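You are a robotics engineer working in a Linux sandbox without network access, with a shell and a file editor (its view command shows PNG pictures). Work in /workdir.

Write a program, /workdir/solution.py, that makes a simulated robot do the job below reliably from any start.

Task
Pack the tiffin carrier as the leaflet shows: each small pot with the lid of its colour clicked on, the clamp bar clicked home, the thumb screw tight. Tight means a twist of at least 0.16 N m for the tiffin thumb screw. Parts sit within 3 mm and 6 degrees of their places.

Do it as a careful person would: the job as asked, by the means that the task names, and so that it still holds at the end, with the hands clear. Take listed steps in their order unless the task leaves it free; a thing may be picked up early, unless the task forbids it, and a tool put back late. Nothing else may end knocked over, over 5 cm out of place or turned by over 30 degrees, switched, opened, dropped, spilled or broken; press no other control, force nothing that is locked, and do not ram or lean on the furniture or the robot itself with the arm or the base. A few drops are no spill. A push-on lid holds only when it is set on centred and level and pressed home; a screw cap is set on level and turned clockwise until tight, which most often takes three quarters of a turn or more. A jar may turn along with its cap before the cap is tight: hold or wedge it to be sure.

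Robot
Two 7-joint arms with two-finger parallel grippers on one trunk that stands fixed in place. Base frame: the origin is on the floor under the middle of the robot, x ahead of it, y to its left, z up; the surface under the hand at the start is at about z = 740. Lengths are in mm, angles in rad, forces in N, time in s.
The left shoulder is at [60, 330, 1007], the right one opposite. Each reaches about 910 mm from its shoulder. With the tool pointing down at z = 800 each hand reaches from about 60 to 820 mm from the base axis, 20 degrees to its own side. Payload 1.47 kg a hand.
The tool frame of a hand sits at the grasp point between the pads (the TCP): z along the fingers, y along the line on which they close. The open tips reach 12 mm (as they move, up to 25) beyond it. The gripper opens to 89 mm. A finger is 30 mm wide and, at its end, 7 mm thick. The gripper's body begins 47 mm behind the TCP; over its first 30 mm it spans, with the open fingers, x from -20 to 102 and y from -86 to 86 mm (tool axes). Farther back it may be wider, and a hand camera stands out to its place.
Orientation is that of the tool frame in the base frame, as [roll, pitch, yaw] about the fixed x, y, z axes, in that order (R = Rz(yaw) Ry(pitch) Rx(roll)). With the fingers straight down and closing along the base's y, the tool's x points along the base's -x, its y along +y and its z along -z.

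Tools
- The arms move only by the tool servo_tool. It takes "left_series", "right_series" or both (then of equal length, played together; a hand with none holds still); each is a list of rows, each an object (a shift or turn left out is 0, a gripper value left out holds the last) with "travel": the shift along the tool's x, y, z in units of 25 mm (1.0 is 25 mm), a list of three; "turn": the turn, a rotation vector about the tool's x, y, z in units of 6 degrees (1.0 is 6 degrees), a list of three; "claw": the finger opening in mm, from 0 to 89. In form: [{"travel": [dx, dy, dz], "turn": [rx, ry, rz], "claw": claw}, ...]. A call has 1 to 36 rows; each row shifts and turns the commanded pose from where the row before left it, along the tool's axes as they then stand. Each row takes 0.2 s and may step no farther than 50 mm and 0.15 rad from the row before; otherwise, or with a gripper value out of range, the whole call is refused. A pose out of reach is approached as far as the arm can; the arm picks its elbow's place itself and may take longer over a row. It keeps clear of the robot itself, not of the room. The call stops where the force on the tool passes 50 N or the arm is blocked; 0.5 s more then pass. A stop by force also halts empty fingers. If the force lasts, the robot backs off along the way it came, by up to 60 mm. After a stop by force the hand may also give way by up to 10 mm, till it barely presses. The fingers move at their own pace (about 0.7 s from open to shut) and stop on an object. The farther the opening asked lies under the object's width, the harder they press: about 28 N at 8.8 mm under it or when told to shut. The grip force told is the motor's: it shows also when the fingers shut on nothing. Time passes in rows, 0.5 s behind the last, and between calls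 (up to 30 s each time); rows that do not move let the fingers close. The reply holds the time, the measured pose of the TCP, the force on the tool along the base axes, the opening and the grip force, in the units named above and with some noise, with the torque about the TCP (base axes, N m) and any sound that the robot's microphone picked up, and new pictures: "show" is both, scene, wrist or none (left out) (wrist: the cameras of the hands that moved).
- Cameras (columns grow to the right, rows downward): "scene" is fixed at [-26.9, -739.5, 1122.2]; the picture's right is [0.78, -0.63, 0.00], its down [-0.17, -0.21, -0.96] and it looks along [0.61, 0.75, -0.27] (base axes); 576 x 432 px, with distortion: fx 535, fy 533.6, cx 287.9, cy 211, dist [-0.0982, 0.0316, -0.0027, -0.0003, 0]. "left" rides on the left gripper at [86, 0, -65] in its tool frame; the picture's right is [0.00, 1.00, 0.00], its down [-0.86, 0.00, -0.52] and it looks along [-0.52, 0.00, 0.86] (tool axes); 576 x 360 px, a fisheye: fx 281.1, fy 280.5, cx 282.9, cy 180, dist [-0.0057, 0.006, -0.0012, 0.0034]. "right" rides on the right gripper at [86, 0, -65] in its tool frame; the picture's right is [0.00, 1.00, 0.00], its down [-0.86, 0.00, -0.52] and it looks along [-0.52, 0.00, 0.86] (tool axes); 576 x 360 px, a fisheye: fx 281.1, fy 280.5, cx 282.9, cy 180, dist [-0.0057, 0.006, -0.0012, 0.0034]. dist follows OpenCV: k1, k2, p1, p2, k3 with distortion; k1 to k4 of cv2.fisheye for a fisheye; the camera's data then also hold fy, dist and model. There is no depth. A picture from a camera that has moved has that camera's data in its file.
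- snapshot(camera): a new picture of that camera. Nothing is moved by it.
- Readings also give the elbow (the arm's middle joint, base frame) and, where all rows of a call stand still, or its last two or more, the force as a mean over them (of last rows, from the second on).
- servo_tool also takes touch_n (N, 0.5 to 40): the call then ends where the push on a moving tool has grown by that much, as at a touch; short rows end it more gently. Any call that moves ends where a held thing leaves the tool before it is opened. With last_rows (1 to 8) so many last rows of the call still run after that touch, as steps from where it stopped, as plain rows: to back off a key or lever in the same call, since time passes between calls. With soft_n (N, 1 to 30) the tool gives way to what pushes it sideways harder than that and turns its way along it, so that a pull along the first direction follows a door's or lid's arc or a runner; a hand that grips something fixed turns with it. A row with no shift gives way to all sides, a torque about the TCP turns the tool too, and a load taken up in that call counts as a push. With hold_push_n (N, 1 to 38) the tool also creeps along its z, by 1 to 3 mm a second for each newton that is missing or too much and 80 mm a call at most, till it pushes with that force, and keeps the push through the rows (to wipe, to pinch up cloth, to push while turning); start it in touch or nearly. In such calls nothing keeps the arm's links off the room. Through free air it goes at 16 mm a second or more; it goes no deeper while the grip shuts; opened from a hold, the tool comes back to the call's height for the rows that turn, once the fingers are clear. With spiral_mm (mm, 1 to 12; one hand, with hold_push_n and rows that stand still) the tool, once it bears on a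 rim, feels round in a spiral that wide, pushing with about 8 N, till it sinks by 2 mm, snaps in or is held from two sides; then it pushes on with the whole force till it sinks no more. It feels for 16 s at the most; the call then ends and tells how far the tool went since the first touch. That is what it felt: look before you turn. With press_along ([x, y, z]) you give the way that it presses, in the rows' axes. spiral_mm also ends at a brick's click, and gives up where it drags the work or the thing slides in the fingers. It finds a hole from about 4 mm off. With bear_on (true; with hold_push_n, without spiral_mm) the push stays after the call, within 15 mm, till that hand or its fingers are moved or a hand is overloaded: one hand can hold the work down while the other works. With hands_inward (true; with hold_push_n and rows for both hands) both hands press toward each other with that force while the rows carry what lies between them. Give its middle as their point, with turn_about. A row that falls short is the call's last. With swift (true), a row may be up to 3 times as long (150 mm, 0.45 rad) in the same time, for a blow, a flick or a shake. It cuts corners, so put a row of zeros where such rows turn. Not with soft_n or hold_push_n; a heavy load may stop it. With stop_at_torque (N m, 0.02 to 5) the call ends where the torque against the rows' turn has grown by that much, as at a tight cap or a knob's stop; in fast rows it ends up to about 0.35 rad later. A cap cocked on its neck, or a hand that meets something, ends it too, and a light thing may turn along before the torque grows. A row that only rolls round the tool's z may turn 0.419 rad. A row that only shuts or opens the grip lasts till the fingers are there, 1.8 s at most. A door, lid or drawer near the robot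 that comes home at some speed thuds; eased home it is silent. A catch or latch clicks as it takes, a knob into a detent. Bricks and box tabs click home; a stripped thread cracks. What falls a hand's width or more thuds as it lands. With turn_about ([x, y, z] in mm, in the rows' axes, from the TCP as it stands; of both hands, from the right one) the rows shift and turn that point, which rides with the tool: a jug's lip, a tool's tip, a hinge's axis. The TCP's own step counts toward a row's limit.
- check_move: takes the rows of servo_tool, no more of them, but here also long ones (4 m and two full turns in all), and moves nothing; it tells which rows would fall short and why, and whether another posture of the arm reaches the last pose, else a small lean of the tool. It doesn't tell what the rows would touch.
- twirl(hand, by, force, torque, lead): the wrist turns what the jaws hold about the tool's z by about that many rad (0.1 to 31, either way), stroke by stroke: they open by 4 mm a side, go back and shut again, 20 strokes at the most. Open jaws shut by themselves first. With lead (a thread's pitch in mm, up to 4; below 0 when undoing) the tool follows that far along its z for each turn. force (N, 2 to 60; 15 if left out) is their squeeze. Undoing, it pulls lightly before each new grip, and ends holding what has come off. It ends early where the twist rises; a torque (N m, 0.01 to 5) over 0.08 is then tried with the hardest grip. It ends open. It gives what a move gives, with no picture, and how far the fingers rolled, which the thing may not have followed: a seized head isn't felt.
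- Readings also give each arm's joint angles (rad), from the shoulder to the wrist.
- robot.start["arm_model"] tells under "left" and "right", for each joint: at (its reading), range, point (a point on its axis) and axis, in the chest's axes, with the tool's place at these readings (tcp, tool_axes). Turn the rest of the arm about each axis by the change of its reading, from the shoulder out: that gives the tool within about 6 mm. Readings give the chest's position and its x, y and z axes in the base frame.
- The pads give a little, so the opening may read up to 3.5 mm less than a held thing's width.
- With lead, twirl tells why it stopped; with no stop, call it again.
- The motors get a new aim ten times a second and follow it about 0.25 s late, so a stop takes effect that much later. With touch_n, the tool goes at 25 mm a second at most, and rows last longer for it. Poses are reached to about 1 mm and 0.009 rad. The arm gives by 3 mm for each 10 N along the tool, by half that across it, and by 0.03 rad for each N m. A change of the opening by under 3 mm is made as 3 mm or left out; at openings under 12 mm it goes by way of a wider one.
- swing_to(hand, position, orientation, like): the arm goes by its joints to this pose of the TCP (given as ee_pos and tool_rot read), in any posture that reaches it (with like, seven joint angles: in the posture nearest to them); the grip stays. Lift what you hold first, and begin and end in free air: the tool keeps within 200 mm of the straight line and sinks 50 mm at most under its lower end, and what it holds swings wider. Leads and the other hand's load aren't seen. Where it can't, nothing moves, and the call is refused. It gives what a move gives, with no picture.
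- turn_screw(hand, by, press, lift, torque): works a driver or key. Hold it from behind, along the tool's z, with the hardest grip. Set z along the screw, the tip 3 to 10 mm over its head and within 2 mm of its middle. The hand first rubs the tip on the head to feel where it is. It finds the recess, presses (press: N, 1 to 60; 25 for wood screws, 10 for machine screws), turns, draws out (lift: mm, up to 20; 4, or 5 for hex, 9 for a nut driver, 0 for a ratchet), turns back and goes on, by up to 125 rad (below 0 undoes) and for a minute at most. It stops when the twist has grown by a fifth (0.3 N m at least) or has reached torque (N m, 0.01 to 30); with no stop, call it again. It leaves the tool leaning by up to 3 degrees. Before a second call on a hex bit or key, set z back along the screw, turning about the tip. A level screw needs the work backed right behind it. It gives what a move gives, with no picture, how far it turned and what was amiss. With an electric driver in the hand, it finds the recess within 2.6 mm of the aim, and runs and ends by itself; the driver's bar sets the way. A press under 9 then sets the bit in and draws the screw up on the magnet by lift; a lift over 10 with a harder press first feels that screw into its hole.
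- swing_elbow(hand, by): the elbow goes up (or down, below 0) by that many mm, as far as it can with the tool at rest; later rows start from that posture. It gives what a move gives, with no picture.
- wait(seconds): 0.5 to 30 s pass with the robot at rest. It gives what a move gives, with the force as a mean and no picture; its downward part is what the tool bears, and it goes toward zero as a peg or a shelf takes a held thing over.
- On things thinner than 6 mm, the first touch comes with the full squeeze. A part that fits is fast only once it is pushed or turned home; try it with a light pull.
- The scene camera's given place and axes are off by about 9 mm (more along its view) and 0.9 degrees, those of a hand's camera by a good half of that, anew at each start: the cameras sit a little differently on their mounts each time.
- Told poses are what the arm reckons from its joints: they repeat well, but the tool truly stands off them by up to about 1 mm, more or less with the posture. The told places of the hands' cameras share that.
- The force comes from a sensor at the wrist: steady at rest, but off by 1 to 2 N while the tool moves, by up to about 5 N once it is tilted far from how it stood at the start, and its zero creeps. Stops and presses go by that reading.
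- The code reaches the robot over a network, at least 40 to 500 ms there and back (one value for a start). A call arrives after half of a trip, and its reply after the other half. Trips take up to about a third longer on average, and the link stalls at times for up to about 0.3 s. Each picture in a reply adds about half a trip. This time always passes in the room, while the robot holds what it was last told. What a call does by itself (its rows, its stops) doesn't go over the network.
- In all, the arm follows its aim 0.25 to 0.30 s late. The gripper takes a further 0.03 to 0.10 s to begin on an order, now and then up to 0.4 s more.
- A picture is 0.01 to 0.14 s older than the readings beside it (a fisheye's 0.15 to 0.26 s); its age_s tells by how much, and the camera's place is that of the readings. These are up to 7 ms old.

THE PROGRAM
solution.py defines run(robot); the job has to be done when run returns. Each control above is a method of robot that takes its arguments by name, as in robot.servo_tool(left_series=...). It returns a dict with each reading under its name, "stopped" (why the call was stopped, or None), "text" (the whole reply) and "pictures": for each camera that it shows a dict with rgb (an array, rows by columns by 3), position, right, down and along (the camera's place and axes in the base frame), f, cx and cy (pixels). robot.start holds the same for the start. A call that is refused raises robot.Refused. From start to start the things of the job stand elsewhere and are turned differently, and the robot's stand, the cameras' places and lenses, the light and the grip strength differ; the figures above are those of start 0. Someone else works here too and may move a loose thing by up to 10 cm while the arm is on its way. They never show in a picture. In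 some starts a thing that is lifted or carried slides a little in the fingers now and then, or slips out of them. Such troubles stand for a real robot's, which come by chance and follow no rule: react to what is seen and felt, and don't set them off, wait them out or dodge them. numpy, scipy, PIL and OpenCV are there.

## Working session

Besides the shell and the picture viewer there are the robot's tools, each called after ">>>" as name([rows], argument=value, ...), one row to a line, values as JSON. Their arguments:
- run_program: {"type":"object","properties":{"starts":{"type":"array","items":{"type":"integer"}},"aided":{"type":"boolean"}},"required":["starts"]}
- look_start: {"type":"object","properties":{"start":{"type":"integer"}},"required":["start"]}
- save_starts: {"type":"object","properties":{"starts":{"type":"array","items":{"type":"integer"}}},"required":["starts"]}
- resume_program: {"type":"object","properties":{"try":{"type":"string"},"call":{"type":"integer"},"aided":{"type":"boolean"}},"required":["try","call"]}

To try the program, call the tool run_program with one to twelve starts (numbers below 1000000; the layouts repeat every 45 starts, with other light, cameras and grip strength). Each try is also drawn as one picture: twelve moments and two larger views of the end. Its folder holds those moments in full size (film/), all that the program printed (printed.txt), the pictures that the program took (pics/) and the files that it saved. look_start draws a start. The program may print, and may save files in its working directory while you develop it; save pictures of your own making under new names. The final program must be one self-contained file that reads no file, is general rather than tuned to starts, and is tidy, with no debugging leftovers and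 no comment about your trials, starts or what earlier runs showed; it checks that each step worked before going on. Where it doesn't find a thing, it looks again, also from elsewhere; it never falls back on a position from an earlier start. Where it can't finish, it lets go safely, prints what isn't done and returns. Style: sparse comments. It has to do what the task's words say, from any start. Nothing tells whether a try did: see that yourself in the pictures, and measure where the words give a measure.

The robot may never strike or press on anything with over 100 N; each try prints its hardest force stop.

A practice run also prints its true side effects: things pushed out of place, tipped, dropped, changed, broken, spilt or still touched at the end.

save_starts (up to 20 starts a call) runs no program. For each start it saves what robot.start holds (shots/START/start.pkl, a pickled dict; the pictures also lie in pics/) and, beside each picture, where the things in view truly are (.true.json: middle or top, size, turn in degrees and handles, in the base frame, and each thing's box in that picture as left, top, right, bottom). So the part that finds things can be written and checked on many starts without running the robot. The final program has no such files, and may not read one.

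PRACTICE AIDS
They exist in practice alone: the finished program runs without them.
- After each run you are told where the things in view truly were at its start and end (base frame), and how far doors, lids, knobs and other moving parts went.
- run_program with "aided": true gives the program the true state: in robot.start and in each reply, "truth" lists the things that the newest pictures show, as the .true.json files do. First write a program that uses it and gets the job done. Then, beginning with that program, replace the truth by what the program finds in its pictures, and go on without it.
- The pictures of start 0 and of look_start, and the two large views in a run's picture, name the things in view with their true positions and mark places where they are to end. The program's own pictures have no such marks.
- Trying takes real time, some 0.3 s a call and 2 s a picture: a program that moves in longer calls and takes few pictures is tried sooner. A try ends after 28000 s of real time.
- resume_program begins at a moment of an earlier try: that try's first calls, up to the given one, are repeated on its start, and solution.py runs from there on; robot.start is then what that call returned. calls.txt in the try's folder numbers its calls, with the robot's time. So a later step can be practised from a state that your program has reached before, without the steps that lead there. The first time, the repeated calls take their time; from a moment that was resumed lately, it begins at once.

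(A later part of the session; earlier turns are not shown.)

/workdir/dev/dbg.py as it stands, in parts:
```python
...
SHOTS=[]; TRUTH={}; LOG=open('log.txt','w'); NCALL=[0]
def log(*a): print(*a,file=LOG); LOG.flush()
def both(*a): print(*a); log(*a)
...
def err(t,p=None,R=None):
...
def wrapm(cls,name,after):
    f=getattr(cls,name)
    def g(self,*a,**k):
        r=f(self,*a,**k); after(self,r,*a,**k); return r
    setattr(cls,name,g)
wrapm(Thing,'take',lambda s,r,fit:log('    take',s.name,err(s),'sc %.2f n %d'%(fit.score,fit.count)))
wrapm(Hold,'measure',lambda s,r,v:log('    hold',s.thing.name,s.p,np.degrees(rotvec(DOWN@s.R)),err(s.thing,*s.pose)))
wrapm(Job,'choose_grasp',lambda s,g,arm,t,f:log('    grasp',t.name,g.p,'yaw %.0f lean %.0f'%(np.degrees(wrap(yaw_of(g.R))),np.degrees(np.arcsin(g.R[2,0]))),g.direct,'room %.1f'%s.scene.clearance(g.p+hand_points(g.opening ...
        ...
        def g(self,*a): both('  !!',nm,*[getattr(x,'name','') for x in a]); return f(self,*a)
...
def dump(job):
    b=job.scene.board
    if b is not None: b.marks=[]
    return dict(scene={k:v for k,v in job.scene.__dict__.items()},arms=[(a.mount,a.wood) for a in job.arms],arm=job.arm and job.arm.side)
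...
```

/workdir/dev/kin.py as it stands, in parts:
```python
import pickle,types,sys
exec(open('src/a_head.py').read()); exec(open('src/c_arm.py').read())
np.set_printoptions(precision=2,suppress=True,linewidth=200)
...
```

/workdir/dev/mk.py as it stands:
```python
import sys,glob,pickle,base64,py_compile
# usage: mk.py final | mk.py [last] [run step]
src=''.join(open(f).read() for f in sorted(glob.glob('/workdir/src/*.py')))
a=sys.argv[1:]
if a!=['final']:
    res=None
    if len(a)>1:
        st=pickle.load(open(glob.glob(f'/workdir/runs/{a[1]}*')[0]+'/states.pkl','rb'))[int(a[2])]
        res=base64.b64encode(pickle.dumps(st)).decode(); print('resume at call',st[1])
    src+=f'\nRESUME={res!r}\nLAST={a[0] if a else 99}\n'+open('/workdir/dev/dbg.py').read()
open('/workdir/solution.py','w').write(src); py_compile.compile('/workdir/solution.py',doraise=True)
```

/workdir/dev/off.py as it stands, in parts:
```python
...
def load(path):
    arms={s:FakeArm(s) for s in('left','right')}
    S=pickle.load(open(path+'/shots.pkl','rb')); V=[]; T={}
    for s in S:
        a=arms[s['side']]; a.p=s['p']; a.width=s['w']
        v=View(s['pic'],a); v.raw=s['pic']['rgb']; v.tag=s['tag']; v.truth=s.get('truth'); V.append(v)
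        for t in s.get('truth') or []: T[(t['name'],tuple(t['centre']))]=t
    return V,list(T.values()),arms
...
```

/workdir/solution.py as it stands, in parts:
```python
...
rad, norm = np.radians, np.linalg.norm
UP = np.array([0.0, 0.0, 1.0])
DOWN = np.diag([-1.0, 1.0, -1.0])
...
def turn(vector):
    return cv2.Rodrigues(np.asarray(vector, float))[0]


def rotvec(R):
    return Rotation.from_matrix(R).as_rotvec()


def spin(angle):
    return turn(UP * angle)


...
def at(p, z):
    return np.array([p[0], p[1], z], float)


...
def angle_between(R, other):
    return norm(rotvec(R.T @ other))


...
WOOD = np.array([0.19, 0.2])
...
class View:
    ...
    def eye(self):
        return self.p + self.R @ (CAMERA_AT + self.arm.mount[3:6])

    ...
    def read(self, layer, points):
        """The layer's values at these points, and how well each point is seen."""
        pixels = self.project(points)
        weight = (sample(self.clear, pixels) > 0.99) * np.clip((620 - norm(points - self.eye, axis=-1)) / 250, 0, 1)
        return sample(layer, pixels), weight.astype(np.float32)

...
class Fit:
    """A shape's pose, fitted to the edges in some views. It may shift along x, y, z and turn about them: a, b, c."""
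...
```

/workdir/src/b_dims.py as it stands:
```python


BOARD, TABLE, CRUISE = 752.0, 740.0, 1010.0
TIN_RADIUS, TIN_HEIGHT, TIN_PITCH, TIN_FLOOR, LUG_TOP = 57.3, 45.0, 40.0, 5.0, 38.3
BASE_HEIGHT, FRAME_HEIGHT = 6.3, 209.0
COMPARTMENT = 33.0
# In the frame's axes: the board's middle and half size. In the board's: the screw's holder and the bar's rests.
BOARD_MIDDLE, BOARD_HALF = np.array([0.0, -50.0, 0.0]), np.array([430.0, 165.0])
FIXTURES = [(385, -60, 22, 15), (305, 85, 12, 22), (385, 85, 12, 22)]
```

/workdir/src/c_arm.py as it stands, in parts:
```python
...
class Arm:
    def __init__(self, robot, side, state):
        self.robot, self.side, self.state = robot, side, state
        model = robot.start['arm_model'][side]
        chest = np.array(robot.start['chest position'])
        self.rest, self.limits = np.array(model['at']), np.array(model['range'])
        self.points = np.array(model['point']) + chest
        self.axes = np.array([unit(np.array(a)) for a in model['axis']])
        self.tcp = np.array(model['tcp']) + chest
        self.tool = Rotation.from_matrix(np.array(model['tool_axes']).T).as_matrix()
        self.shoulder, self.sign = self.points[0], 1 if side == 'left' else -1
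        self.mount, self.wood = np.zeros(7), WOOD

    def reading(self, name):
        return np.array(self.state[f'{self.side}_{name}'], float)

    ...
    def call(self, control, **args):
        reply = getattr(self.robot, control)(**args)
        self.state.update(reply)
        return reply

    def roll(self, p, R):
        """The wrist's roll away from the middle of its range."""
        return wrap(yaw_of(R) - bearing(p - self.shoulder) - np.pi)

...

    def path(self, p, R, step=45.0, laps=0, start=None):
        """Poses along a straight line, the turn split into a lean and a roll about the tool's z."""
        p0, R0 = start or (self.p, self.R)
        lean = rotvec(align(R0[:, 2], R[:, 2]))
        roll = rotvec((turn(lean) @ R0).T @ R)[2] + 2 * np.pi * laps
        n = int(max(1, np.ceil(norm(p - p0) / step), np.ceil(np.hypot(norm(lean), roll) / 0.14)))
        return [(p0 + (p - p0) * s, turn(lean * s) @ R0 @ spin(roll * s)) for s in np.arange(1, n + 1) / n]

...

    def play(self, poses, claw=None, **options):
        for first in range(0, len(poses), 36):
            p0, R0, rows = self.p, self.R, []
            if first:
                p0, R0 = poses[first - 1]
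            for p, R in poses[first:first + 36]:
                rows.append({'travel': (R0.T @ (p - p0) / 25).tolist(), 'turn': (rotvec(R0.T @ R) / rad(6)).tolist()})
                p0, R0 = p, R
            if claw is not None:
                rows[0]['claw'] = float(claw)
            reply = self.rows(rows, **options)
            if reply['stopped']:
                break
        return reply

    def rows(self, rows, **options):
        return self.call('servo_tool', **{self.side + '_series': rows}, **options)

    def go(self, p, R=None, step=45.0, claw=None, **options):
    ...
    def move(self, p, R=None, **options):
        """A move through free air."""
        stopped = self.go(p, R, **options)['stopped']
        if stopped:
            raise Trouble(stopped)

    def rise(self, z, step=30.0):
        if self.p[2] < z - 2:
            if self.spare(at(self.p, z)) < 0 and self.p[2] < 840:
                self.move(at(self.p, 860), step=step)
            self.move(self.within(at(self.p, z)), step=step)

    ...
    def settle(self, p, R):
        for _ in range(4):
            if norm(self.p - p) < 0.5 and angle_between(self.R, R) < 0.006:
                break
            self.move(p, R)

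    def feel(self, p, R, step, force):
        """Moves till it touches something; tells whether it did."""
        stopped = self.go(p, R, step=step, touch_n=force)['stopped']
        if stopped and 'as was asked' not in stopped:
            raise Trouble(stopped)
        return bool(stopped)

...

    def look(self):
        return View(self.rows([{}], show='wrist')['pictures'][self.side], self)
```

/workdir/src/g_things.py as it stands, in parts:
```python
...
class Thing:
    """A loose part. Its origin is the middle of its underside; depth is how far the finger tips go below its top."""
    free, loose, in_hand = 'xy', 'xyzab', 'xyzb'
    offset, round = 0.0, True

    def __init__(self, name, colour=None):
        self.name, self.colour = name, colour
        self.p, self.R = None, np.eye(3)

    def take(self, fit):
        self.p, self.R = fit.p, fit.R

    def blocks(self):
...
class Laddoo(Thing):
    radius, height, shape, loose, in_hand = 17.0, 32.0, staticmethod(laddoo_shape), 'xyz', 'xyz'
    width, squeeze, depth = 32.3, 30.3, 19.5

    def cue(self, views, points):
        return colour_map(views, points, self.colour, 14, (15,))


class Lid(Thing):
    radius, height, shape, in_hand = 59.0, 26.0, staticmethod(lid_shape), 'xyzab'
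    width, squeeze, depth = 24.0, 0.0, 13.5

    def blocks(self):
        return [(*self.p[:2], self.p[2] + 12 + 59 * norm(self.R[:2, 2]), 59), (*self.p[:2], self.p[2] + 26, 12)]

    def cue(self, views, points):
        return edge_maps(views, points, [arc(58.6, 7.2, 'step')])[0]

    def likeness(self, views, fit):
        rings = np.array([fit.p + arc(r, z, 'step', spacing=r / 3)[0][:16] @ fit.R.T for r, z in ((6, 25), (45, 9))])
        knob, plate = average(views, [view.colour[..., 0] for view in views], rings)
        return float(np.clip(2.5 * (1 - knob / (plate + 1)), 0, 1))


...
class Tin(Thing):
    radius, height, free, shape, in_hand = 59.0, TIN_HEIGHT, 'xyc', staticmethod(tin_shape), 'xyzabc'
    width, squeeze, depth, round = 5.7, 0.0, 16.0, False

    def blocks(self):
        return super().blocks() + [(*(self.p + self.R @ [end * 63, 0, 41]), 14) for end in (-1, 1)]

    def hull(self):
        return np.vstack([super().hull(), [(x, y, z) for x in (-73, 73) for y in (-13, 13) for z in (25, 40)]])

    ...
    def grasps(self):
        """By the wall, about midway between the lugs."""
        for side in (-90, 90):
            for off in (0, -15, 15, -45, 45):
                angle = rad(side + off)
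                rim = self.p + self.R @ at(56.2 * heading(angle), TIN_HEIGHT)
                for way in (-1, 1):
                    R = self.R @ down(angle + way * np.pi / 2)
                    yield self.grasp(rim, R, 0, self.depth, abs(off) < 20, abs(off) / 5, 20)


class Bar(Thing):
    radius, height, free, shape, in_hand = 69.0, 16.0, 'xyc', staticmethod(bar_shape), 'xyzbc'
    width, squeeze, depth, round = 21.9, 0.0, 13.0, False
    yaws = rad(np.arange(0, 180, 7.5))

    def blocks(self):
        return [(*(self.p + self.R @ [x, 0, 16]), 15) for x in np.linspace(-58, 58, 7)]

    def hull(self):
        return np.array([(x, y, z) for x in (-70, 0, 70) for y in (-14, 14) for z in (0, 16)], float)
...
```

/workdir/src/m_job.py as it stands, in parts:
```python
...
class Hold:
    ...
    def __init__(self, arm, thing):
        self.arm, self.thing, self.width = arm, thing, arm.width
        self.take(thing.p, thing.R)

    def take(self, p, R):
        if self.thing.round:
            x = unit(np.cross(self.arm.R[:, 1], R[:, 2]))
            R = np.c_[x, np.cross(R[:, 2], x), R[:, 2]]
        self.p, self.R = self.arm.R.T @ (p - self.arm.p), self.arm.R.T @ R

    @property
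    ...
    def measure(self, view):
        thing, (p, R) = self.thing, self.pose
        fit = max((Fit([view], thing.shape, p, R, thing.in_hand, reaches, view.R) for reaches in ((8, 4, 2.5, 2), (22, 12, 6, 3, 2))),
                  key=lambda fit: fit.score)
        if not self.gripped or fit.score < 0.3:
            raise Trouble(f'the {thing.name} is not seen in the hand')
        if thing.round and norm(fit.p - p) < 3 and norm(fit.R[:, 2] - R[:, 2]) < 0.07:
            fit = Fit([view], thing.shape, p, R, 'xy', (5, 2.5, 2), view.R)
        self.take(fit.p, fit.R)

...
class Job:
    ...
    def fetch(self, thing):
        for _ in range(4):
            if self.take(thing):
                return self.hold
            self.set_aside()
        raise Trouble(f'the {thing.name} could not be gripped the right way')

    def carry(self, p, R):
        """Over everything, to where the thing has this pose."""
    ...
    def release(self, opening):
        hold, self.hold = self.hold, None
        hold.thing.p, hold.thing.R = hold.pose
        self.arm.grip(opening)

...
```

```bash
cd /workdir && python3 - <<'EOF'
import pickle,numpy as np
np.set_printoptions(precision=2,suppress=True,linewidth=200)
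r=pickle.load(open('runs/021_start1/rec.pkl','rb'))
d,p0,p1,rv,F,T,q=[np.array(x) for x in zip(*r)]
e=p1-p0-d
print('still1',F[:8].std(0),T[:8].std(0)*1000,T[:3]); print('still3',F[8:16].std(0),T[8:16].std(0)*1000, e[:16].std(0))
cum=p1-p0[0]-np.cumsum(d,0)
for k in list(range(16,34))+list(range(56,80)): print(k,d[k],e[k],cum[k],np.degrees(rv[k]),F[k],T[k]*1000)
print(np.corrcoef(d[16:56].ravel(),e[16:56].ravel())[0,1],np.corrcoef(e[17:56].ravel(),e[16:55].ravel())[0,1],e[16:56].std(0),cum[16:56].std(0))
EOF
```

```text
still1 [0.05 0.1  0.07] [14.52  8.29  0.  ] [[ 0.02 -0.04  0.  ]
 [ 0.02 -0.04  0.  ]
 [ 0.   -0.04  0.  ]]
still3 [0.09 0.08 0.07] [12.69 11.66  0.  ] [0.06 0.12 0.02]
16 [ 0.08 -0.08  0.19] [-0.08  0.08 -0.19] [ 0.12  0.58 -0.29] [-0.11  0.   -0.  ] [-0.5  0.   0.3] [  0. -60.   0.]
17 [ 0.06 -0.32  0.11] [-0.56 -0.78  0.79] [-0.44 -0.2   0.5 ] [ 0.11 -0.   -0.11] [-0.5  0.   0. ] [  0. -70.   0.]
18 [ 0.78  0.57 -0.21] [0.72 0.03 0.21] [ 0.28 -0.17  0.71] [-0.06  0.    0.11] [-0.5  0.1 -0.1] [-20. -60.   0.]
19 [-0.76 -0.37  0.01] [-0.24  0.77 -0.81] [ 0.04  0.61 -0.1 ] [ 0.06 -0.    0.  ] [-0.4 -0.1  0.2] [ 10. -50.   0.]
20 [-1.4  -0.13 -0.37] [ 0.3  -0.47  0.57] [0.33 0.14 0.47] [ 0.    0.   -0.11] [-0.5 -0.1 -0.5] [ 20. -60.  10.]
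21 [-0.44 -0.33 -0.09] [ 0.44  0.33 -0.01] [0.77 0.46 0.47] [-0.   -0.06  0.11] [-0.5 -0.2 -0.7] [ 30. -50.  10.]
22 [ 0.25  0.63 -0.04] [-0.25 -0.63  0.04] [ 0.53 -0.16  0.51] [-0.06  0.   -0.  ] [-0.6 -0.3 -0.6] [ 40. -70.  10.]
23 [ 0.82 -0.4   0.11] [-0.02  0.1  -0.11] [ 0.51 -0.06  0.4 ] [0. 0. 0.] [-0.5 -0.3 -0.4] [ 30. -60.  10.]
24 [ 0.54  0.06 -0.22] [-0.44 -0.06  0.22] [ 0.06 -0.12  0.62] [0. 0. 0.] [-0.6 -0.1 -0.4] [ 10. -70.  10.]
25 [-0.55 -0.27  0.07] [ 0.45  0.27 -0.07] [0.52 0.16 0.56] [ 0.06 -0.    0.  ] [-0.6 -0.1 -0.4] [ 10. -80.  10.]
26 [-0.61 -0.13 -0.05] [-0.49  0.53  0.05] [0.02 0.68 0.6 ] [-0.06  0.   -0.  ] [-0.4 -0.4 -0.3] [ 50. -50.  10.]
27 [0.32 0.13 0.11] [-0.22 -0.23 -0.21] [-0.2   0.45  0.4 ] [0. 0. 0.] [-0.3 -0.5 -0.3] [ 70. -30.  10.]
28 [-0.39 -0.08  0.24] [ 0.39  0.08 -0.24] [0.19 0.53 0.16] [0. 0. 0.] [-0.3 -0.4 -0.2] [ 50. -30.  10.]
29 [ 0.9  -0.76  0.45] [-0.2  -0.74 -0.35] [-0.01 -0.21 -0.19] [ 0.06  0.06 -0.06] [-0.2 -0.5 -0.3] [ 80. -10.  10.]
30 [0.81 0.47 0.08] [0.49 0.23 0.62] [0.49 0.02 0.43] [-0.06  0.    0.11] [-0.1 -0.2 -0.3] [ 20. -20.  10.]
31 [-0.19  0.87  0.59] [-0.61  0.63 -0.39] [-0.12  0.64  0.04] [0. 0. 0.] [-0.4 -0.1 -0.2] [ 20. -50.   0.]
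32 [1.08 0.79 0.11] [ 0.72 -0.29 -0.11] [ 0.59  0.35 -0.07] [0. 0. 0.] [-0.3 -0.1  0. ] [ 20. -30.   0.]
33 [-0.72 -0.    0.2 ] [-0.38  0.1  -0.3 ] [ 0.22  0.46 -0.36] [0. 0. 0.] [-0.4  0.  -0.1] [  0. -50.   0.]
56 [ 0.  0. -4.] [-0.5  0.3 -0.3] [-0.41  0.17 -0.05] [0. 0. 0.] [-0.4 -0.1  0.2] [ 20. -50.   0.]
57 [ 0.  0. -4.] [ 0.  -0.1  0.5] [-0.41  0.07  0.45] [ 0.11 -0.    0.  ] [-0.4 -0.2 -0.1] [ 30. -40.   0.]
58 [ 0.  0. -4.] [ 0.5  0.1 -0.7] [ 0.09  0.17 -0.25] [0. 0. 0.] [-0.3  0.1  0.1] [-20. -40.   0.]
59 [ 0.  0. -4.] [ 0.1 -0.2  0.3] [ 0.19 -0.03  0.05] [-0.11  0.   -0.  ] [-0.4  0.  -0.1] [  0. -50.   0.]
60 [ 0.  0. -4.] [-0.3  0.  -0.7] [-0.11 -0.03 -0.65] [0. 0. 0.] [-0.2  0.  -0.2] [  0. -20.   0.]
61 [ 0.  0. -4.] [0.2 0.1 0.5] [ 0.09  0.07 -0.15] [0. 0. 0.] [-0.3  0.1  0. ] [-20. -30.  10.]
62 [ 0.  0. -4.] [0.3 0.  0. ] [ 0.39  0.07 -0.15] [0. 0. 0.] [-0.7  0.   0.2] [   0. -100.    0.]
63 [ 0.  0. -4.] [-0.2 -0.3  0.6] [ 0.19 -0.23  0.45] [ 0.    0.   -0.11] [-0.3  0.2 -0.1] [-20. -40.   0.]
64 [ 0.  0. -4.] [-0.7  0.5 -0.9] [-0.51  0.27 -0.45] [0. 0. 0.] [-0.3  0.1  0. ] [-10. -40.   0.]
65 [ 0.  0. -4.] [0.2 0.  1. ] [-0.31  0.27  0.55] [-0.   -0.    0.11] [-0.6 -0.1 -0.3] [ 10. -80.   0.]
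66 [ 0.  0. -4.] [0.4 0.1 0. ] [0.09 0.37 0.55] [0. 0. 0.] [-0.6  0.4 -0.2] [-50. -80.   0.]
67 [ 0.  0. -4.] [-0.2 -0.3 -0.7] [-0.11  0.07 -0.15] [ 0.    0.   -0.11] [-0.2  0.4 -0.4] [-70. -10.  10.]
68 [ 0.  0. -4.] [0.  0.2 1.1] [-0.11  0.27  0.95] [0. 0. 0.] [-0.3 -0.1 -0.1] [ 10. -40.   0.]
69 [ 0.  0. -4.] [ 0.2 -0.2 -0.5] [0.09 0.07 0.45] [0. 0. 0.] [-0.2  0.1 -0.2] [-10. -30.   0.]
70 [ 0.  0. -4.] [-0.3 -0.3 -0.6] [-0.21 -0.23 -0.15] [0. 0. 0.] [-0.2  0.  -0.4] [  0. -20.   0.]
71 [ 0.  0. -4.] [0.3 0.3 1. ] [0.09 0.07 0.85] [0. 0. 0.] [-0.6  0.3 -0.5] [-40. -80.   0.]
72 [ 0.  0. 40.] [-0.1 -0.2 -0.6] [-0.01 -0.13  0.25] [ 0.06 -0.06  0.11] [-0.3  0.  -0.4] [  0. -30.   0.]
73 [  0.   0. -40.] [-0.1  0.3 -0.3] [-0.11  0.17 -0.05] [0. 0. 0.] [-0.1  0.2 -0.4] [-40.  10.   0.]
74 [ 0.  0. 40.] [-0.5 -0.2  0.2] [-0.61 -0.03  0.15] [ 0.11 -0.   -0.  ] [-0.5  0.1 -0.7] [-10. -70.   0.]
75 [  0.   0. -40.] [ 0.7 -0.5  0. ] [ 0.09 -0.53  0.15] [-0.11  0.    0.  ] [-0.3 -0.2 -0.1] [ 30. -40.   0.]
76 [ 0.  0. 40.] [-0.6  0.5  0.1] [-0.51 -0.03  0.25] [ 0.06  0.06 -0.11] [-0.6  0.2 -0.3] [-20. -70.   0.]
77 [  0.   0. -40.] [ 0.7 -0.2 -0.5] [ 0.19 -0.23 -0.25] [-0.11  0.    0.11] [-0.4  0.4 -0.4] [-60. -50.   0.]
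78 [ 0.  0. 40.] [-0.5  0.2  0.6] [-0.31 -0.03  0.35] [ 0.11 -0.    0.  ] [-0.2  0.3 -0.2] [-50. -20.   0.]
79 [  0.   0. -40.] [ 0.3  0.4 -0.4] [-0.01  0.37 -0.05] [-0.06  0.   -0.11] [-0.2  0.  -0.3] [ 10. -20.   0.]
-0.04065880293127327 -0.5354329928518226 [0.41 0.53 0.41] [0.3  0.37 0.31]
```

```bash
cd /workdir && python3 - <<'EOF'
import re
s=open('src/c_arm.py').read()
s=s.replace("""        self.mount, self.wood = np.zeros(7), WOOD
""","""        self.mount, self.wood = np.zeros(7), WOOD
        self.aim = self.p, self.R
""")
s=s.replace("""        p0, R0 = start or (self.p, self.R)
""","""        p0, R0 = self.aim
""").replace("laps=0, start=None","laps=0")
a=s.index("    def play("); b=s.index("    def rows(")
s=s[:a]+'''    def play(self, poses, claw=None, **options):
        """Rows count from the commanded pose, which the reading strays from a little: the aim keeps track of it."""
        for first in range(0, len(poses), 36):
            (p0, R0), rows = self.aim, []
            for p, R in poses[first:first + 36]:
                rows.append({'travel': (R0.T @ (p - p0) / 25).tolist(), 'turn': (rotvec(R0.T @ R) / rad(6)).tolist()})
                p0, R0 = p, R
            if claw is not None:
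                rows[0]['claw'] = float(claw)
            reply = self.rows(rows, **options)
            self.aim = self.p, self.R
            if reply['stopped']:
                break
            if norm(self.p - p) < 1.6 and angle_between(R, self.R) < 0.015:
                self.aim = p + 0.3 * (self.p - p), R @ turn(0.3 * rotvec(R.T @ self.R))
        return reply

'''+s[b:]
s=s.replace("""        for _ in range(4):
            if norm(self.p - p) < 0.5 and angle_between(self.R, R) < 0.006:""","""        for _ in range(3):
            if norm(self.p - p) < 0.8 and angle_between(self.R, R) < 0.006:""")
s=s.replace("""    def look(self):""",'''    def wrench(self, about):
        """The force on the tool at rest, and its torque about a point in N mm."""
        self.rows([{}] * 3)
        return np.array([self.force, 1000 * self.reading('torque') + np.cross(self.p - about, self.force)])

    def look(self):''')
s=s.replace("""        self.state.update(reply)
""","""        self.state.update(reply)
        if control != 'servo_tool' or 'hold_push_n' in args:
            self.aim = self.p, self.R
""")
open('src/c_arm.py','w').write(s)

s=open('src/g_things.py').read()
s=s.replace("""    free, loose, in_hand = 'xy', 'xyzab', 'xyzb'
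    offset, round = 0.0, True
""","""    free, loose, gripped, slid = 'xy', 'xyzab', 'xy', 'xyzb'
    offset, round = 0.0, True
""")
s=s.replace("radius, height, shape, loose, in_hand = 17.0","radius, height, shape, loose, slid = 17.0")
s=s.replace("radius, height, shape, in_hand = 59.0, 26.0, staticmethod(lid_shape), 'xyzab'","radius, height, shape, slid = 59.0, 26.0, staticmethod(lid_shape), 'xzb'")
s=s.replace("radius, height, free, shape, in_hand = 59.0, TIN_HEIGHT, 'xyc', staticmethod(tin_shape), 'xyzabc'","radius, height, free, shape, gripped, slid = 59.0, TIN_HEIGHT, 'xyc', staticmethod(tin_shape), 'c', 'xzbc'")
s=s.replace("radius, height, free, shape, in_hand = 69.0, 16.0, 'xyc', staticmethod(bar_shape), 'xyzbc'","radius, height, free, shape, gripped, slid = 69.0, 16.0, 'xyc', staticmethod(bar_shape), 'xyc', 'xyzbc'")
open('src/g_things.py','w').write(s)

s=open('src/m_job.py').read()
s=s.replace("""        self.take(thing.p, thing.R)

""","""        self.take(thing.p, thing.R)
        grip = self.p - self.R[:, 2] * self.p[2] / self.R[2, 2]
        if isinstance(thing, Tin):
            self.p = self.p - grip + [0, np.sign(grip[1]) * TIN_WALL, 0]
        elif not isinstance(thing, Screw):
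            self.p[1] -= grip[1]

""",1)
s=s.replace("thing.in_hand","thing.slid")
s=s.replace("""        if thing.round and norm(fit.p - p) < 3 and norm(fit.R[:, 2] - R[:, 2]) < 0.07:
            fit = Fit([view], thing.shape, p, R, 'xy', (5, 2.5, 2), view.R)""","""        if norm(fit.p - p) < 3 and norm(fit.R[:, 2] - R[:, 2]) < 1.5 / thing.radius:
            fit = Fit([view], thing.shape, p, R, thing.gripped, (5, 2.5, 2), view.R)""")
open('src/m_job.py','w').write(s)
s=open('src/b_dims.py').read()
s=s.replace("TIN_RADIUS, TIN_HEIGHT, TIN_PITCH, TIN_FLOOR, LUG_TOP = 57.3, 45.0, 40.0, 5.0, 38.3","TIN_RADIUS, TIN_WALL, TIN_HEIGHT, TIN_PITCH, TIN_FLOOR, LUG_TOP = 57.3, 56.2, 45.0, 40.0, 5.0, 38.3")
open('src/b_dims.py','w').write(s)
s=open('src/g_things.py').read()
s=s.replace("56.2 * heading","TIN_WALL * heading")
open('src/g_things.py','w').write(s)
s=open('dev/dbg.py').read()
s=s.replace("wrapm(Hold,'measure',lambda s,r,v:log('    hold',s.thing.name,s.p,np.degrees(rotvec(DOWN@s.R)),err(s.thing,*s.pose)))",
"wrapm(Hold,'measure',lambda s,r,v:log('    hold',s.thing.name,s.p,'ax',np.degrees(s.R[:2,2]),err(s.thing,*s.pose)))")
s=s.replace("""    def g(self,*a,**k):
        r=f(self,*a,**k); after""","""    def g(self,*a,**k):
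        r=f(self,*a,**k); after""")
s+="""
_fit=Fit.__init__
def fit_init(self,views,shape,p,R=None,free='xy',reaches=(8,4,2.5,2),axes=np.eye(3)):
    _fit(self,views,shape,p,R,free,reaches,axes)
    if axes is not None and not np.allclose(axes,np.eye(3)):
        log('      fit',free,reaches[0],'sc %.2f n %d'%(self.score,self.count),'dp',axes.T@(self.p-p),'dr',np.degrees(axes.T@rotvec(self.R@R.T)))
Fit.__init__=fit_init
"""
open('dev/dbg.py','w').write(s)
EOF
python3 dev/mk.py 3 020 2
cat >> solution.py <<'EOF'

def stack(self,tin):
    scene=self.scene; frame=scene.frame; low=scene.top
    hold,arm=self.fetch(tin),self.arm
    R=min((frame.R,frame.R@spin(np.pi)),key=lambda R:abs(arm.roll(*hold.hand(frame.p,R))))
    self.carry(at(low.p,972),R); hold.measure(arm.look())
    p=low.p+UP*40
    hand,axes=hold.hand(p,R)
    arm.feel(hand+UP*166,axes,3,6); arm.feel(hand+UP*9,axes,3,6)
    for off in ([0,0],[1,0],[-1,0],[0,1],[0,-1],[1.8,0],[-1.8,0],[0,1.8],[0,-1.8],[2.6,0],[-2.6,0],[0,2.6],[0,-2.6],[0,0]):
        h=hand+[*off,0]
        arm.move(arm.aim[0]*[1,1,0]+UP*(h[2]+9),axes,step=3); arm.move(h+UP*12,axes);arm.move(h+UP*8,axes,step=1)
        w0=arm.wrench(p); out=''
        for z in (2.5,0.5):
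            t=arm.feel(h+UP*z,axes,0.5,2.5); w=arm.wrench(p)-w0
            out+=f' | {t} {arm.p-hand} F {w[0]} T {w[1].round()}'
            if t: break
        both(off,out)
    arm.move(hand+UP*9,axes); arm.feel(hand-UP*5,axes,0.7,5); both(arm.p-hand,arm.wrench(p)-w0)
    self.release(16); arm.rise(CRUISE); arm.look()
Job.stack=stack
EOF
```

```text
resume at call 70
```

>>> resume_program(try="runs/020_start1", call=70, aided=true)

```text
start 1: the program ran to its end; ended at 321 s after 109 calls; force stops 0; side effects: none; picture: runs/022_start1/film.png
truly, at the start (base frame, mm): rice tin middle [543.0, 249.0, 774.0], turned 177.0 degrees; dal tin middle [512.0, 433.0, 774.0], turned -154.0 degrees; egg curry tin middle [310.0, 513.0, 774.0], turned -103.0 degrees; divided tin middle [320.0, 265.0, 774.0], turned -90.0 degrees; chutney pot middle [267.0, 128.0, 764.0], turned 131.0 degrees; laddoo middle [288.0, -330.0, 768.0], turned 47.0 degrees; pickle pot middle [329.0, -164.0, 764.0], turned -161.0 degrees; laddoo middle [321.0, 9.0, 768.0], turned 168.0 degrees; tiffin lid middle [463.0, -56.0, 765.0], turned 86.0 degrees; chutney pot lid middle [247.0, 6.0, 758.0], turned 12.0 degrees; pickle pot lid middle [417.0, -276.0, 758.0], turned -28.0 degrees; tiffin clamp bar middle [485.0, -255.0, 770.0], turned -90.0 degrees; tiffin thumb screw middle [273.0, -255.0, 767.0], turned 116.0 degrees; tiffin frame middle [450.0, 90.0, 856.0], turned -90.0 degrees; tiffin parts board middle [400.0, 90.0, 757.0], turned -90.0 degrees; tiffin leaflet middle [737.0, 22.0, 873.0], turned -89.0 degrees
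truly, at the end (base frame, mm): rice tin middle [448.0, 101.0, 780.0], turned -91.0 degrees; dal tin middle [449.0, 100.0, 831.0], turned 89.0 degrees; egg curry tin middle [310.0, 513.0, 774.0], turned -103.0 degrees; divided tin middle [320.0, 265.0, 774.0], turned -90.0 degrees; chutney pot middle [267.0, 128.0, 764.0], turned 131.0 degrees; laddoo middle [288.0, -330.0, 768.0], turned 47.0 degrees; pickle pot middle [329.0, -164.0, 764.0], turned -161.0 degrees; laddoo middle [321.0, 9.0, 768.0], turned 168.0 degrees; tiffin lid middle [463.0, -56.0, 765.0], turned 86.0 degrees; chutney pot lid middle [247.0, 6.0, 758.0], turned 12.0 degrees; pickle pot lid middle [417.0, -276.0, 758.0], turned -28.0 degrees; tiffin clamp bar middle [485.0, -255.0, 770.0], turned -90.0 degrees; tiffin thumb screw middle [275.0, -254.0, 767.0], turned 26.0 degrees; tiffin frame middle [448.0, 98.0, 856.0], turned -91.0 degrees; tiffin parts board middle [400.0, 90.0, 757.0], turned -90.0 degrees
[0, 0]  | True [-0.3 -0.2  7.6] F [ 0.4 -0.6  0.2] T [ 37. -48.  17.]
[1, 0]  | True [ 1.2 -0.4  7.8] F [-0.2  0.4 -0.6] T [ 8. 73. -8.]
[-1, 0]  | True [-0.7 -0.2  7.9] F [-0.4 -0.2  0.4] T [-17. -77.  -2.]
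[0, 1]  | True [0.1 0.9 8. ] F [ 0.2  0.2 -0.7] T [-11. 113. -19.]
[0, -1]  | True [ 0.6 -0.7  7.8] F [-0.1  0.2 -0.5] T [-41.   3.  11.]
[1.8, 0]  | True [ 1.5 -0.3  7.2] F [-0.1 -0.2  0.1] T [-28. -21.  -2.]
[-1.8, 0]  | True [-1.8 -0.5  7.6] F [0.6 0.1 1.6] T [-176.   50.   36.]
[0, 1.8]  | True [0.4 2.4 7.5] F [0.2 0.6 0. ] T [-36.   4.  -7.]
[0, -1.8]  | True [ 0.2 -1.5  7.6] F [-0.3  0.  -0.3] T [ 31. -51.  10.]
[2.6, 0]  | True [ 2.7 -0.5  7.6] F [ 0.4 -0.1  0.5] T [-65.  75.  15.]
[-2.6, 0]  | True [-2.7  0.5  8. ] F [0.2 0.1 0.8] T [-78.  19.  16.]
[0, 2.6]  | True [0.1 2.8 7.6] F [-0.2  0.4  0.5] T [-103.  -19.   13.]
[0, -2.6]  | True [-0.4 -3.2  7.2] F [-0.6 -1.5 -0.6] T [103. -62. -36.]
[0, 0]  | True [0.5 0.6 8.1] F [-0.5  0.2 -0.1] T [-62. -25. -19.]
[-0.2 -0.2  6.6] [[ -0.5  -0.2   0. ]
 [  2.4 -49.4 -31.7]]
steps done 3 calls 179 shots 5 234s
```

```bash
cd /workdir && cut -c1-230 runs/022_start1/log.txt | grep -v '^  shot' | head -48; tail -12 runs/022_start1/log.txt | cut -c1-230
```

```text
STEP 2 the dal tin in the frame
    grasp dal tin [487.6 483.5 805.6] yaw -154 lean 0 True room 35.5
  c71 l servo n9  p [ 487.2  482.7 1008.8] yaw -154 lean 0 F [-0.5  0.3 -0.6] w 20.0 0.0 q7 0.1  
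  c72 l servo n1 {'show': 'wrist'} p [ 487.1  482.9 1008.8] yaw -154 lean 0 F [-0.5  0.4 -0.7] w 20.0 0.1 q7 0.1  
    take dal tin [512.1 433.  752. ] err [ 0.1 -0.   0.5] dyaw 0.1 tilt 0/0 sc 1.00 n 192
    grasp dal tin [487.3 483.4 805.6] yaw -154 lean 0 True room 35.5
  c73 l servo n3  p [486.  483.7 898.9] yaw -154 lean 0 F [-0.7  0.1 -0.8] w 20.0 0.1 q7 0.1  
  c74 l servo n1 {'show': 'wrist'} p [486.  483.5 899.5] yaw -154 lean 0 F [-0.4  0.1 -0.6] w 20.0 0.1 q7 0.1  
    take dal tin [512.  432.9 752. ] err [-0.  -0.1  0.5] dyaw 0.1 tilt 0/0 sc 1.00 n 357
    grasp dal tin [487.2 483.3 805.6] yaw -154 lean 0 True room 35.5
  c75 l servo n2  p [487.8 483.4 844.8] yaw -154 lean 0 F [-0.2 -0.1 -0.8] w 20.0 0.0 q7 0.1  
  c76 l servo n1 {'show': 'wrist'} p [487.4 483.2 843.6] yaw -154 lean 0 F [-0.4  0.1 -1.2] w 20.0 0.0 q7 0.1  
    take dal tin [512.  432.8 752. ] err [-0.  -0.2  0.5] dyaw 0.2 tilt 0/0 sc 1.00 n 323
    grasp dal tin [487.2 483.3 805.6] yaw -154 lean 0 True room 35.5
  c77 l servo n1  p [487.2 483.4 829.6] yaw -154 lean 0 F [-0.6  0.  -0.7] w 20.0 0.0 q7 0.1  
  c78 l servo n1  p [487.1 483.3 829.8] yaw -154 lean 0 F [-0.6 -0.3 -0.6] w 20.0 0.0 q7 0.1  
  c79 l servo n1  p [487.2 483.5 829.9] yaw -154 lean 0 F [-0.3 -0.5 -0.9] w 20.0 0.1 q7 0.1  
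  c80 l servo n9 {'touch_n': 5} p [487.4 483.5 805.4] yaw -154 lean 0 F [-0.6  0.1 -0.8] w 20.0 0.1 q7 0.0  
  c81 l servo n1  p [487.5 483.4 805.5] yaw -154 lean 0 F [-1.2  0.3 -0.7] w 5.7 27.3 q7 0.0  
  c82 l servo n4  p [488.  483.3 830.1] yaw -154 lean 0 F [-0.5  0.1 -3. ] w 5.7 27.3 q7 0.1  
  c83 l servo n7  p [ 487.1  483.7 1027.4] yaw -154 lean 0 F [-0.1  0.  -2.9] w 5.7 28.0 q7 0.1  
  c84 l servo n15  p [ 505.    90.4 1027.8] yaw 89 lean 1 F [-0.5  0.4 -3.3] w 5.7 27.4 q7 -1.1  
  c85 l servo n1 {'show': 'wrist'} p [ 504.7   90.6 1027.6] yaw 89 lean 0 F [-0.9  0.4 -3.2] w 5.7 27.6 q7 -1.1  
      fit xzbc 8 sc 0.71 n 122 dp [0.1 0.  0.6] dr [-0.  -0.7  0.1]
      fit xzbc 22 sc 0.70 n 122 dp [-0.   0.   0.6] dr [-0.  -0.7  0.2]
      fit c 5 sc 0.62 n 122 dp [0. 0. 0.] dr [-0.  -0.  -0.5]
    hold dal tin [-0.1 56.2 53.5] ax [0.1 0. ] [448.8  91.1 973.8] err [-0.3  0.1  0.3] dyaw 0.1 tilt 0/1
  c86 l servo n4 {'touch_n': 6} p [ 504.7   90.8 1018.3] yaw 89 lean 0 F [-0.4 -0.3 -3.4] w 5.7 26.8 q7 -1.1  
  c87 l servo n36 {'touch_n': 6} p [ 504.1   90.5 1005.8] yaw 89 lean 0 F [-0.4  0.2 -3.2] w 5.7 27.5 q7 -1.1 stopped in row 7 (left hand): the force on the tool changed by as much as was asked; the c 
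  c88 l servo n36  p [505.2  90.2 898.3] yaw 89 lean 0 F [-0.2  0.  -2.9] w 6.5 27.3 q7 -1.1  
  c89 l servo n13  p [505.3  89.8 860.3] yaw 89 lean 0 F [-0.9 -0.3 -1.6] w 6.5 27.8 q7 -1.1  
  c90 l servo n1  p [504.9  90.4 862.5] yaw 89 lean 1 F [-0.9  0.  -3. ] w 6.5 27.7 q7 -1.1  
  c91 l servo n4  p [504.4  90.1 860.1] yaw 89 lean 0 F [-0.6  0.2 -2.5] w 6.5 28.4 q7 -1.1  
  c92 l servo n3  p [504.5  90.  859.8] yaw 89 lean 0 F [-0.4 -0.3 -1.8] w 6.5 27.7 q7 -1.1  
  c93 l servo n12 {'touch_n': 2.5} p [504.3  89.6 859.4] yaw 89 lean 0 F [-1.1 -0.9 -2.4] w 6.5 27.7 q7 -1.1 stopped in row 6 (left hand): the force on the tool changed by as much as was asked; the c 
  c94 l servo n3  p [503.9  89.8 859.4] yaw 89 lean 0 F [ 0.  -0.9 -1.6] w 6.5 27.2 q7 -1.1  
[0, 0]  | True [-0.3 -0.2  7.6] F [ 0.4 -0.6  0.2] T [ 37. -48.  17.]
  c95 l servo n1  p [504.4  90.5 860.7] yaw 89 lean 0 F [-0.5 -0.3 -2.8] w 6.5 27.6 q7 -1.1  
  c96 l servo n1  p [505.   90.5 863.1] yaw 89 lean 0 F [-0.9  0.3 -3. ] w 6.5 27.9 q7 -1.1  
  c97 l servo n4  p [505.   90.3 860.3] yaw 89 lean 0 F [-0.7  0.  -2.2] w 6.5 27.6 q7 -1.1  
  c98 l servo n3  p [505.   90.4 860.3] yaw 89 lean 0 F [-0.5 -0.2 -2. ] w 6.5 27.8 q7 -1.1  
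  c99 l servo n12 {'touch_n': 2.5} p [505.   89.5 859.4] yaw 89 lean 0 F [-0.7 -0.4 -2.1] w 6.5 27.6 q7 -1.1 stopped in row 6 (left hand): the force on the tool changed by as much as was asked; the c 
  c100 l servo n3  p [505.4  89.6 859.6] yaw 89 lean 0 F [-0.7  0.2 -2.6] w 6.5 27.8 q7 -1.1  
[1, 0]  | True [ 1.2 -0.4  7.8] F [-0.2  0.4 -0.6] T [ 8. 73. -8.]
  c101 l servo n1  p [504.   90.1 860.5] yaw 88 lean 0 F [-0.7  0.5 -3.3] w 6.5 27.9 q7 -1.1  
  c102 l servo n1  p [503.6  90.4 863.5] yaw 89 lean 0 F [-0.4 -0.6 -3.6] w 6.5 27.5 q7 -1.1  
  c103 l servo n4  p [503.8  90.3 860.4] yaw 88 lean 0 F [-0.7 -0.1 -2.4] w 6.5 28.1 q7 -1.1  
  c104 l servo n3  p [503.8  90.3 860.5] yaw 88 lean 0 F [-0.7 -0.1 -2.6] w 6.5 27.9 q7 -1.1  
  c173 l servo n1  p [503.9  90.7 859.8] yaw 89 lean 0 F [-0.8  0.  -2.8] w 6.5 27.8 q7 -1.1  
  c174 l servo n20 {'touch_n': 5} p [504.   89.8 858.4] yaw 89 lean 0 F [-1.  -0.4 -2.3] w 6.5 27.7 q7 -1.1 stopped in row 8 (left hand): the force on the tool changed by as much as was asked; the c 
  c175 l servo n3  p [504.7  90.7 858.8] yaw 89 lean 0 F [-1.  -0.4 -2.2] w 6.5 27.7 q7 -1.1  
[-0.2 -0.2  6.6] [[ -0.5  -0.2   0. ]
 [  2.4 -49.4 -31.7]]
  c176 l servo n1  p [504.8  90.7 858.9] yaw 89 lean 0 F [-1.1  0.4 -0.4] w 15.9 0.1 q7 -1.1  
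  c177 l servo n6  p [ 503.8   91.5 1010. ] yaw 89 lean 0 F [-0.7  0.5 -0.7] w 15.9 0.0 q7 -1.1  
  c178 l servo n1 {'show': 'wrist'} p [ 504.1   91.5 1009.8] yaw 89 lean 0 F [-1.   0.3 -0.5] w 15.9 0.0 q7 -1.1  
  shot 4
DONE 2 call 178 233s [448.2  91.8 805.6] err [-0.6 -8.2 -2.9] dyaw 0.6 tilt 0/28
  c179 l servo n12  p [ 339.1  401.2 1059.2] yaw -180 lean 0 F [-1.   0.8 -1.2] w 88.8 0.2 q7 -0.2  
steps done 3 calls 179 shots 5 234s
```

```bash
cd /workdir && python3 - <<'EOF'
import pickle,numpy as np
S=pickle.load(open('runs/022_start1/shots.pkl','rb'))
for s in S:
    print(s['tag'],[(t['name'],t['centre'],t['yaw'],t['tilt']) for t in s['truth'] if t['name'] in('tiffin frame','rice tin','dal tin')])
EOF
python3 dev/show.py runs/022_start1/shots.pkl 2 1 "3,4"; cat dev/show.py
```

```text
c72 [('rice tin', [448.0, 91.0, 780.0], -91.0, 0), ('dal tin', [512.0, 433.0, 774.0], -154.0, 0)]
c74 [('rice tin', [448.0, 91.0, 780.0], -91.0, 0), ('dal tin', [512.0, 433.0, 774.0], -154.0, 0), ('tiffin frame', [447.0, 90.0, 856.0], -91.0, 0)]
c76 [('rice tin', [448.0, 91.0, 780.0], -91.0, 0), ('dal tin', [512.0, 433.0, 774.0], -154.0, 0), ('tiffin frame', [447.0, 90.0, 856.0], -91.0, 0)]
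c85 [('rice tin', [448.0, 91.0, 780.0], -91.0, 0), ('dal tin', [449.0, 91.0, 996.0], 90.0, 1), ('tiffin frame', [447.0, 90.0, 856.0], -91.0, 0)]
c178 [('rice tin', [448.0, 101.0, 780.0], -91.0, 0), ('dal tin', [449.0, 100.0, 831.0], 89.0, 28), ('tiffin frame', [448.0, 98.0, 856.0], -91.0, 0)]
import pickle,sys
from PIL import Image, ImageDraw
def sheet(ims,out,cols,sc=1.0,labels=None):
    ims=[Image.fromarray(i) if not isinstance(i,Image.Image) else i for i in ims]
    ims=[i.resize((int(i.width*sc),int(i.height*sc)),Image.LANCZOS) for i in ims]
    w=max(i.width for i in ims);h=max(i.height for i in ims)
    o=Image.new('RGB',(w*cols,h*((len(ims)+cols-1)//cols)))
    for k,i in enumerate(ims):
        o.paste(i,(w*(k%cols),h*(k//cols)))
        if labels: ImageDraw.Draw(o).text((w*(k%cols)+3,h*(k//cols)+3),str(labels[k]),fill=(255,255,0))
    o.save(out)
if __name__=='__main__':
    S=pickle.load(open(sys.argv[1],'rb')); idx=eval(sys.argv[4])
    sheet([S[i]['pic']['rgb'][::-1,::-1].copy() for i in idx],'dev/a.png',int(sys.argv[2]),float(sys.argv[3]),[f"{i} {S[i]['tag']}" for i in idx])
```

View /workdir/dev/a.png

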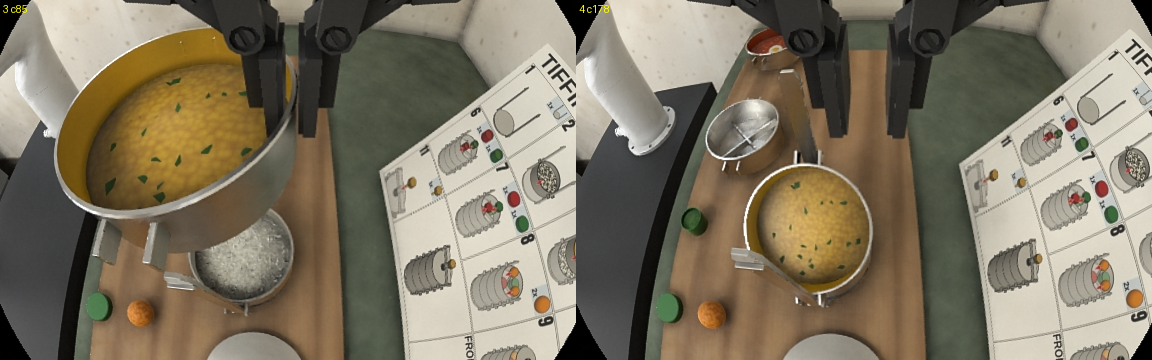

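```bash
cd /workdir && ls runs/022_start1 runs/022_start1/film; sed -n '84,90p' runs/022_start1/calls.txt | cut -c1-400; grep -n 'servo_tool\|^ *1[5-9]' runs/022_start1/calls.txt | head -5 | cut -c1-300; python3 - <<'EOF'
import pickle,numpy as np
from PIL import Image
S=pickle.load(open('runs/022_start1/shots.pkl','rb'))
a=Image.fromarray(S[3]['pic']['rgb'][::-1,::-1].copy()).crop((80,200,260,320)).resize((720,480),Image.LANCZOS)
b=Image.fromarray(S[4]['pic']['rgb'][::-1,::-1].copy()).crop((130,200,310,320)).resize((720,480),Image.LANCZOS)
o=Image.new('RGB',(1440,480)); o.paste(a,(0,0)); o.paste(b,(720,0)); o.save('dev/a.png')
EOF
```

```text
runs/022_start1:
calls.txt
film
film.png
log.txt
pics
printed.txt
shots.pkl
solution.py
states.pkl

runs/022_start1/film:
00_0s.png
01_27s.png
02_48s.png
03_69s.png
04_88s.png
05_127s.png
06_142s.png
07_174s.png
08_207s.png
09_244s.png
10_287s.png
11_321s.png
84 191.3 s servo_tool
85 192.1 s servo_tool
86 193.7 s servo_tool
87 195.7 s servo_tool
88 203.5 s servo_tool
89 206.8 s servo_tool
90 207.7 s servo_tool
1:1 7.4 s servo_tool
2:2 8.3 s servo_tool
3:3 11.5 s servo_tool
4:4 12.3 s servo_tool
5:5 15.4 s servo_tool
```

View /workdir/dev/a.png

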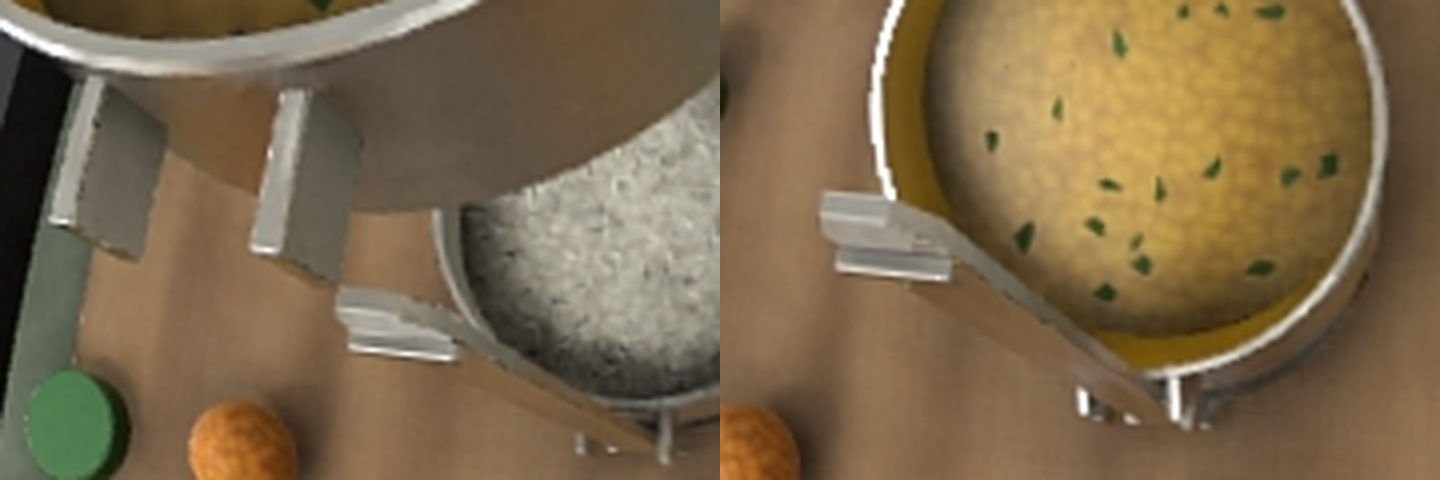

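```bash
cd /workdir && python3 dev/mk.py 3 020 2 && cat >> solution.py <<'EOF'

def run(robot):
    job=Job(robot); arm=job.left
    p,R=arm.p,arm.R
    for z in range(1014,985,-3):
        t=arm.feel(at(p,z),R,3,6); w=arm.wrench(arm.p)
        both(t,arm.p,w[0],w[1].round(),arm.width)
        if t or z in(1005,987):
            arm.look(); both([(x['centre'],x['yaw'],x['tilt']) for n in('dal tin','tiffin frame') for x in TRUTH.get(n,[])])
        if t: break
    pickle.dump(SHOTS,open('shots.pkl','wb'))
EOF
```

```text
resume at call 70
```

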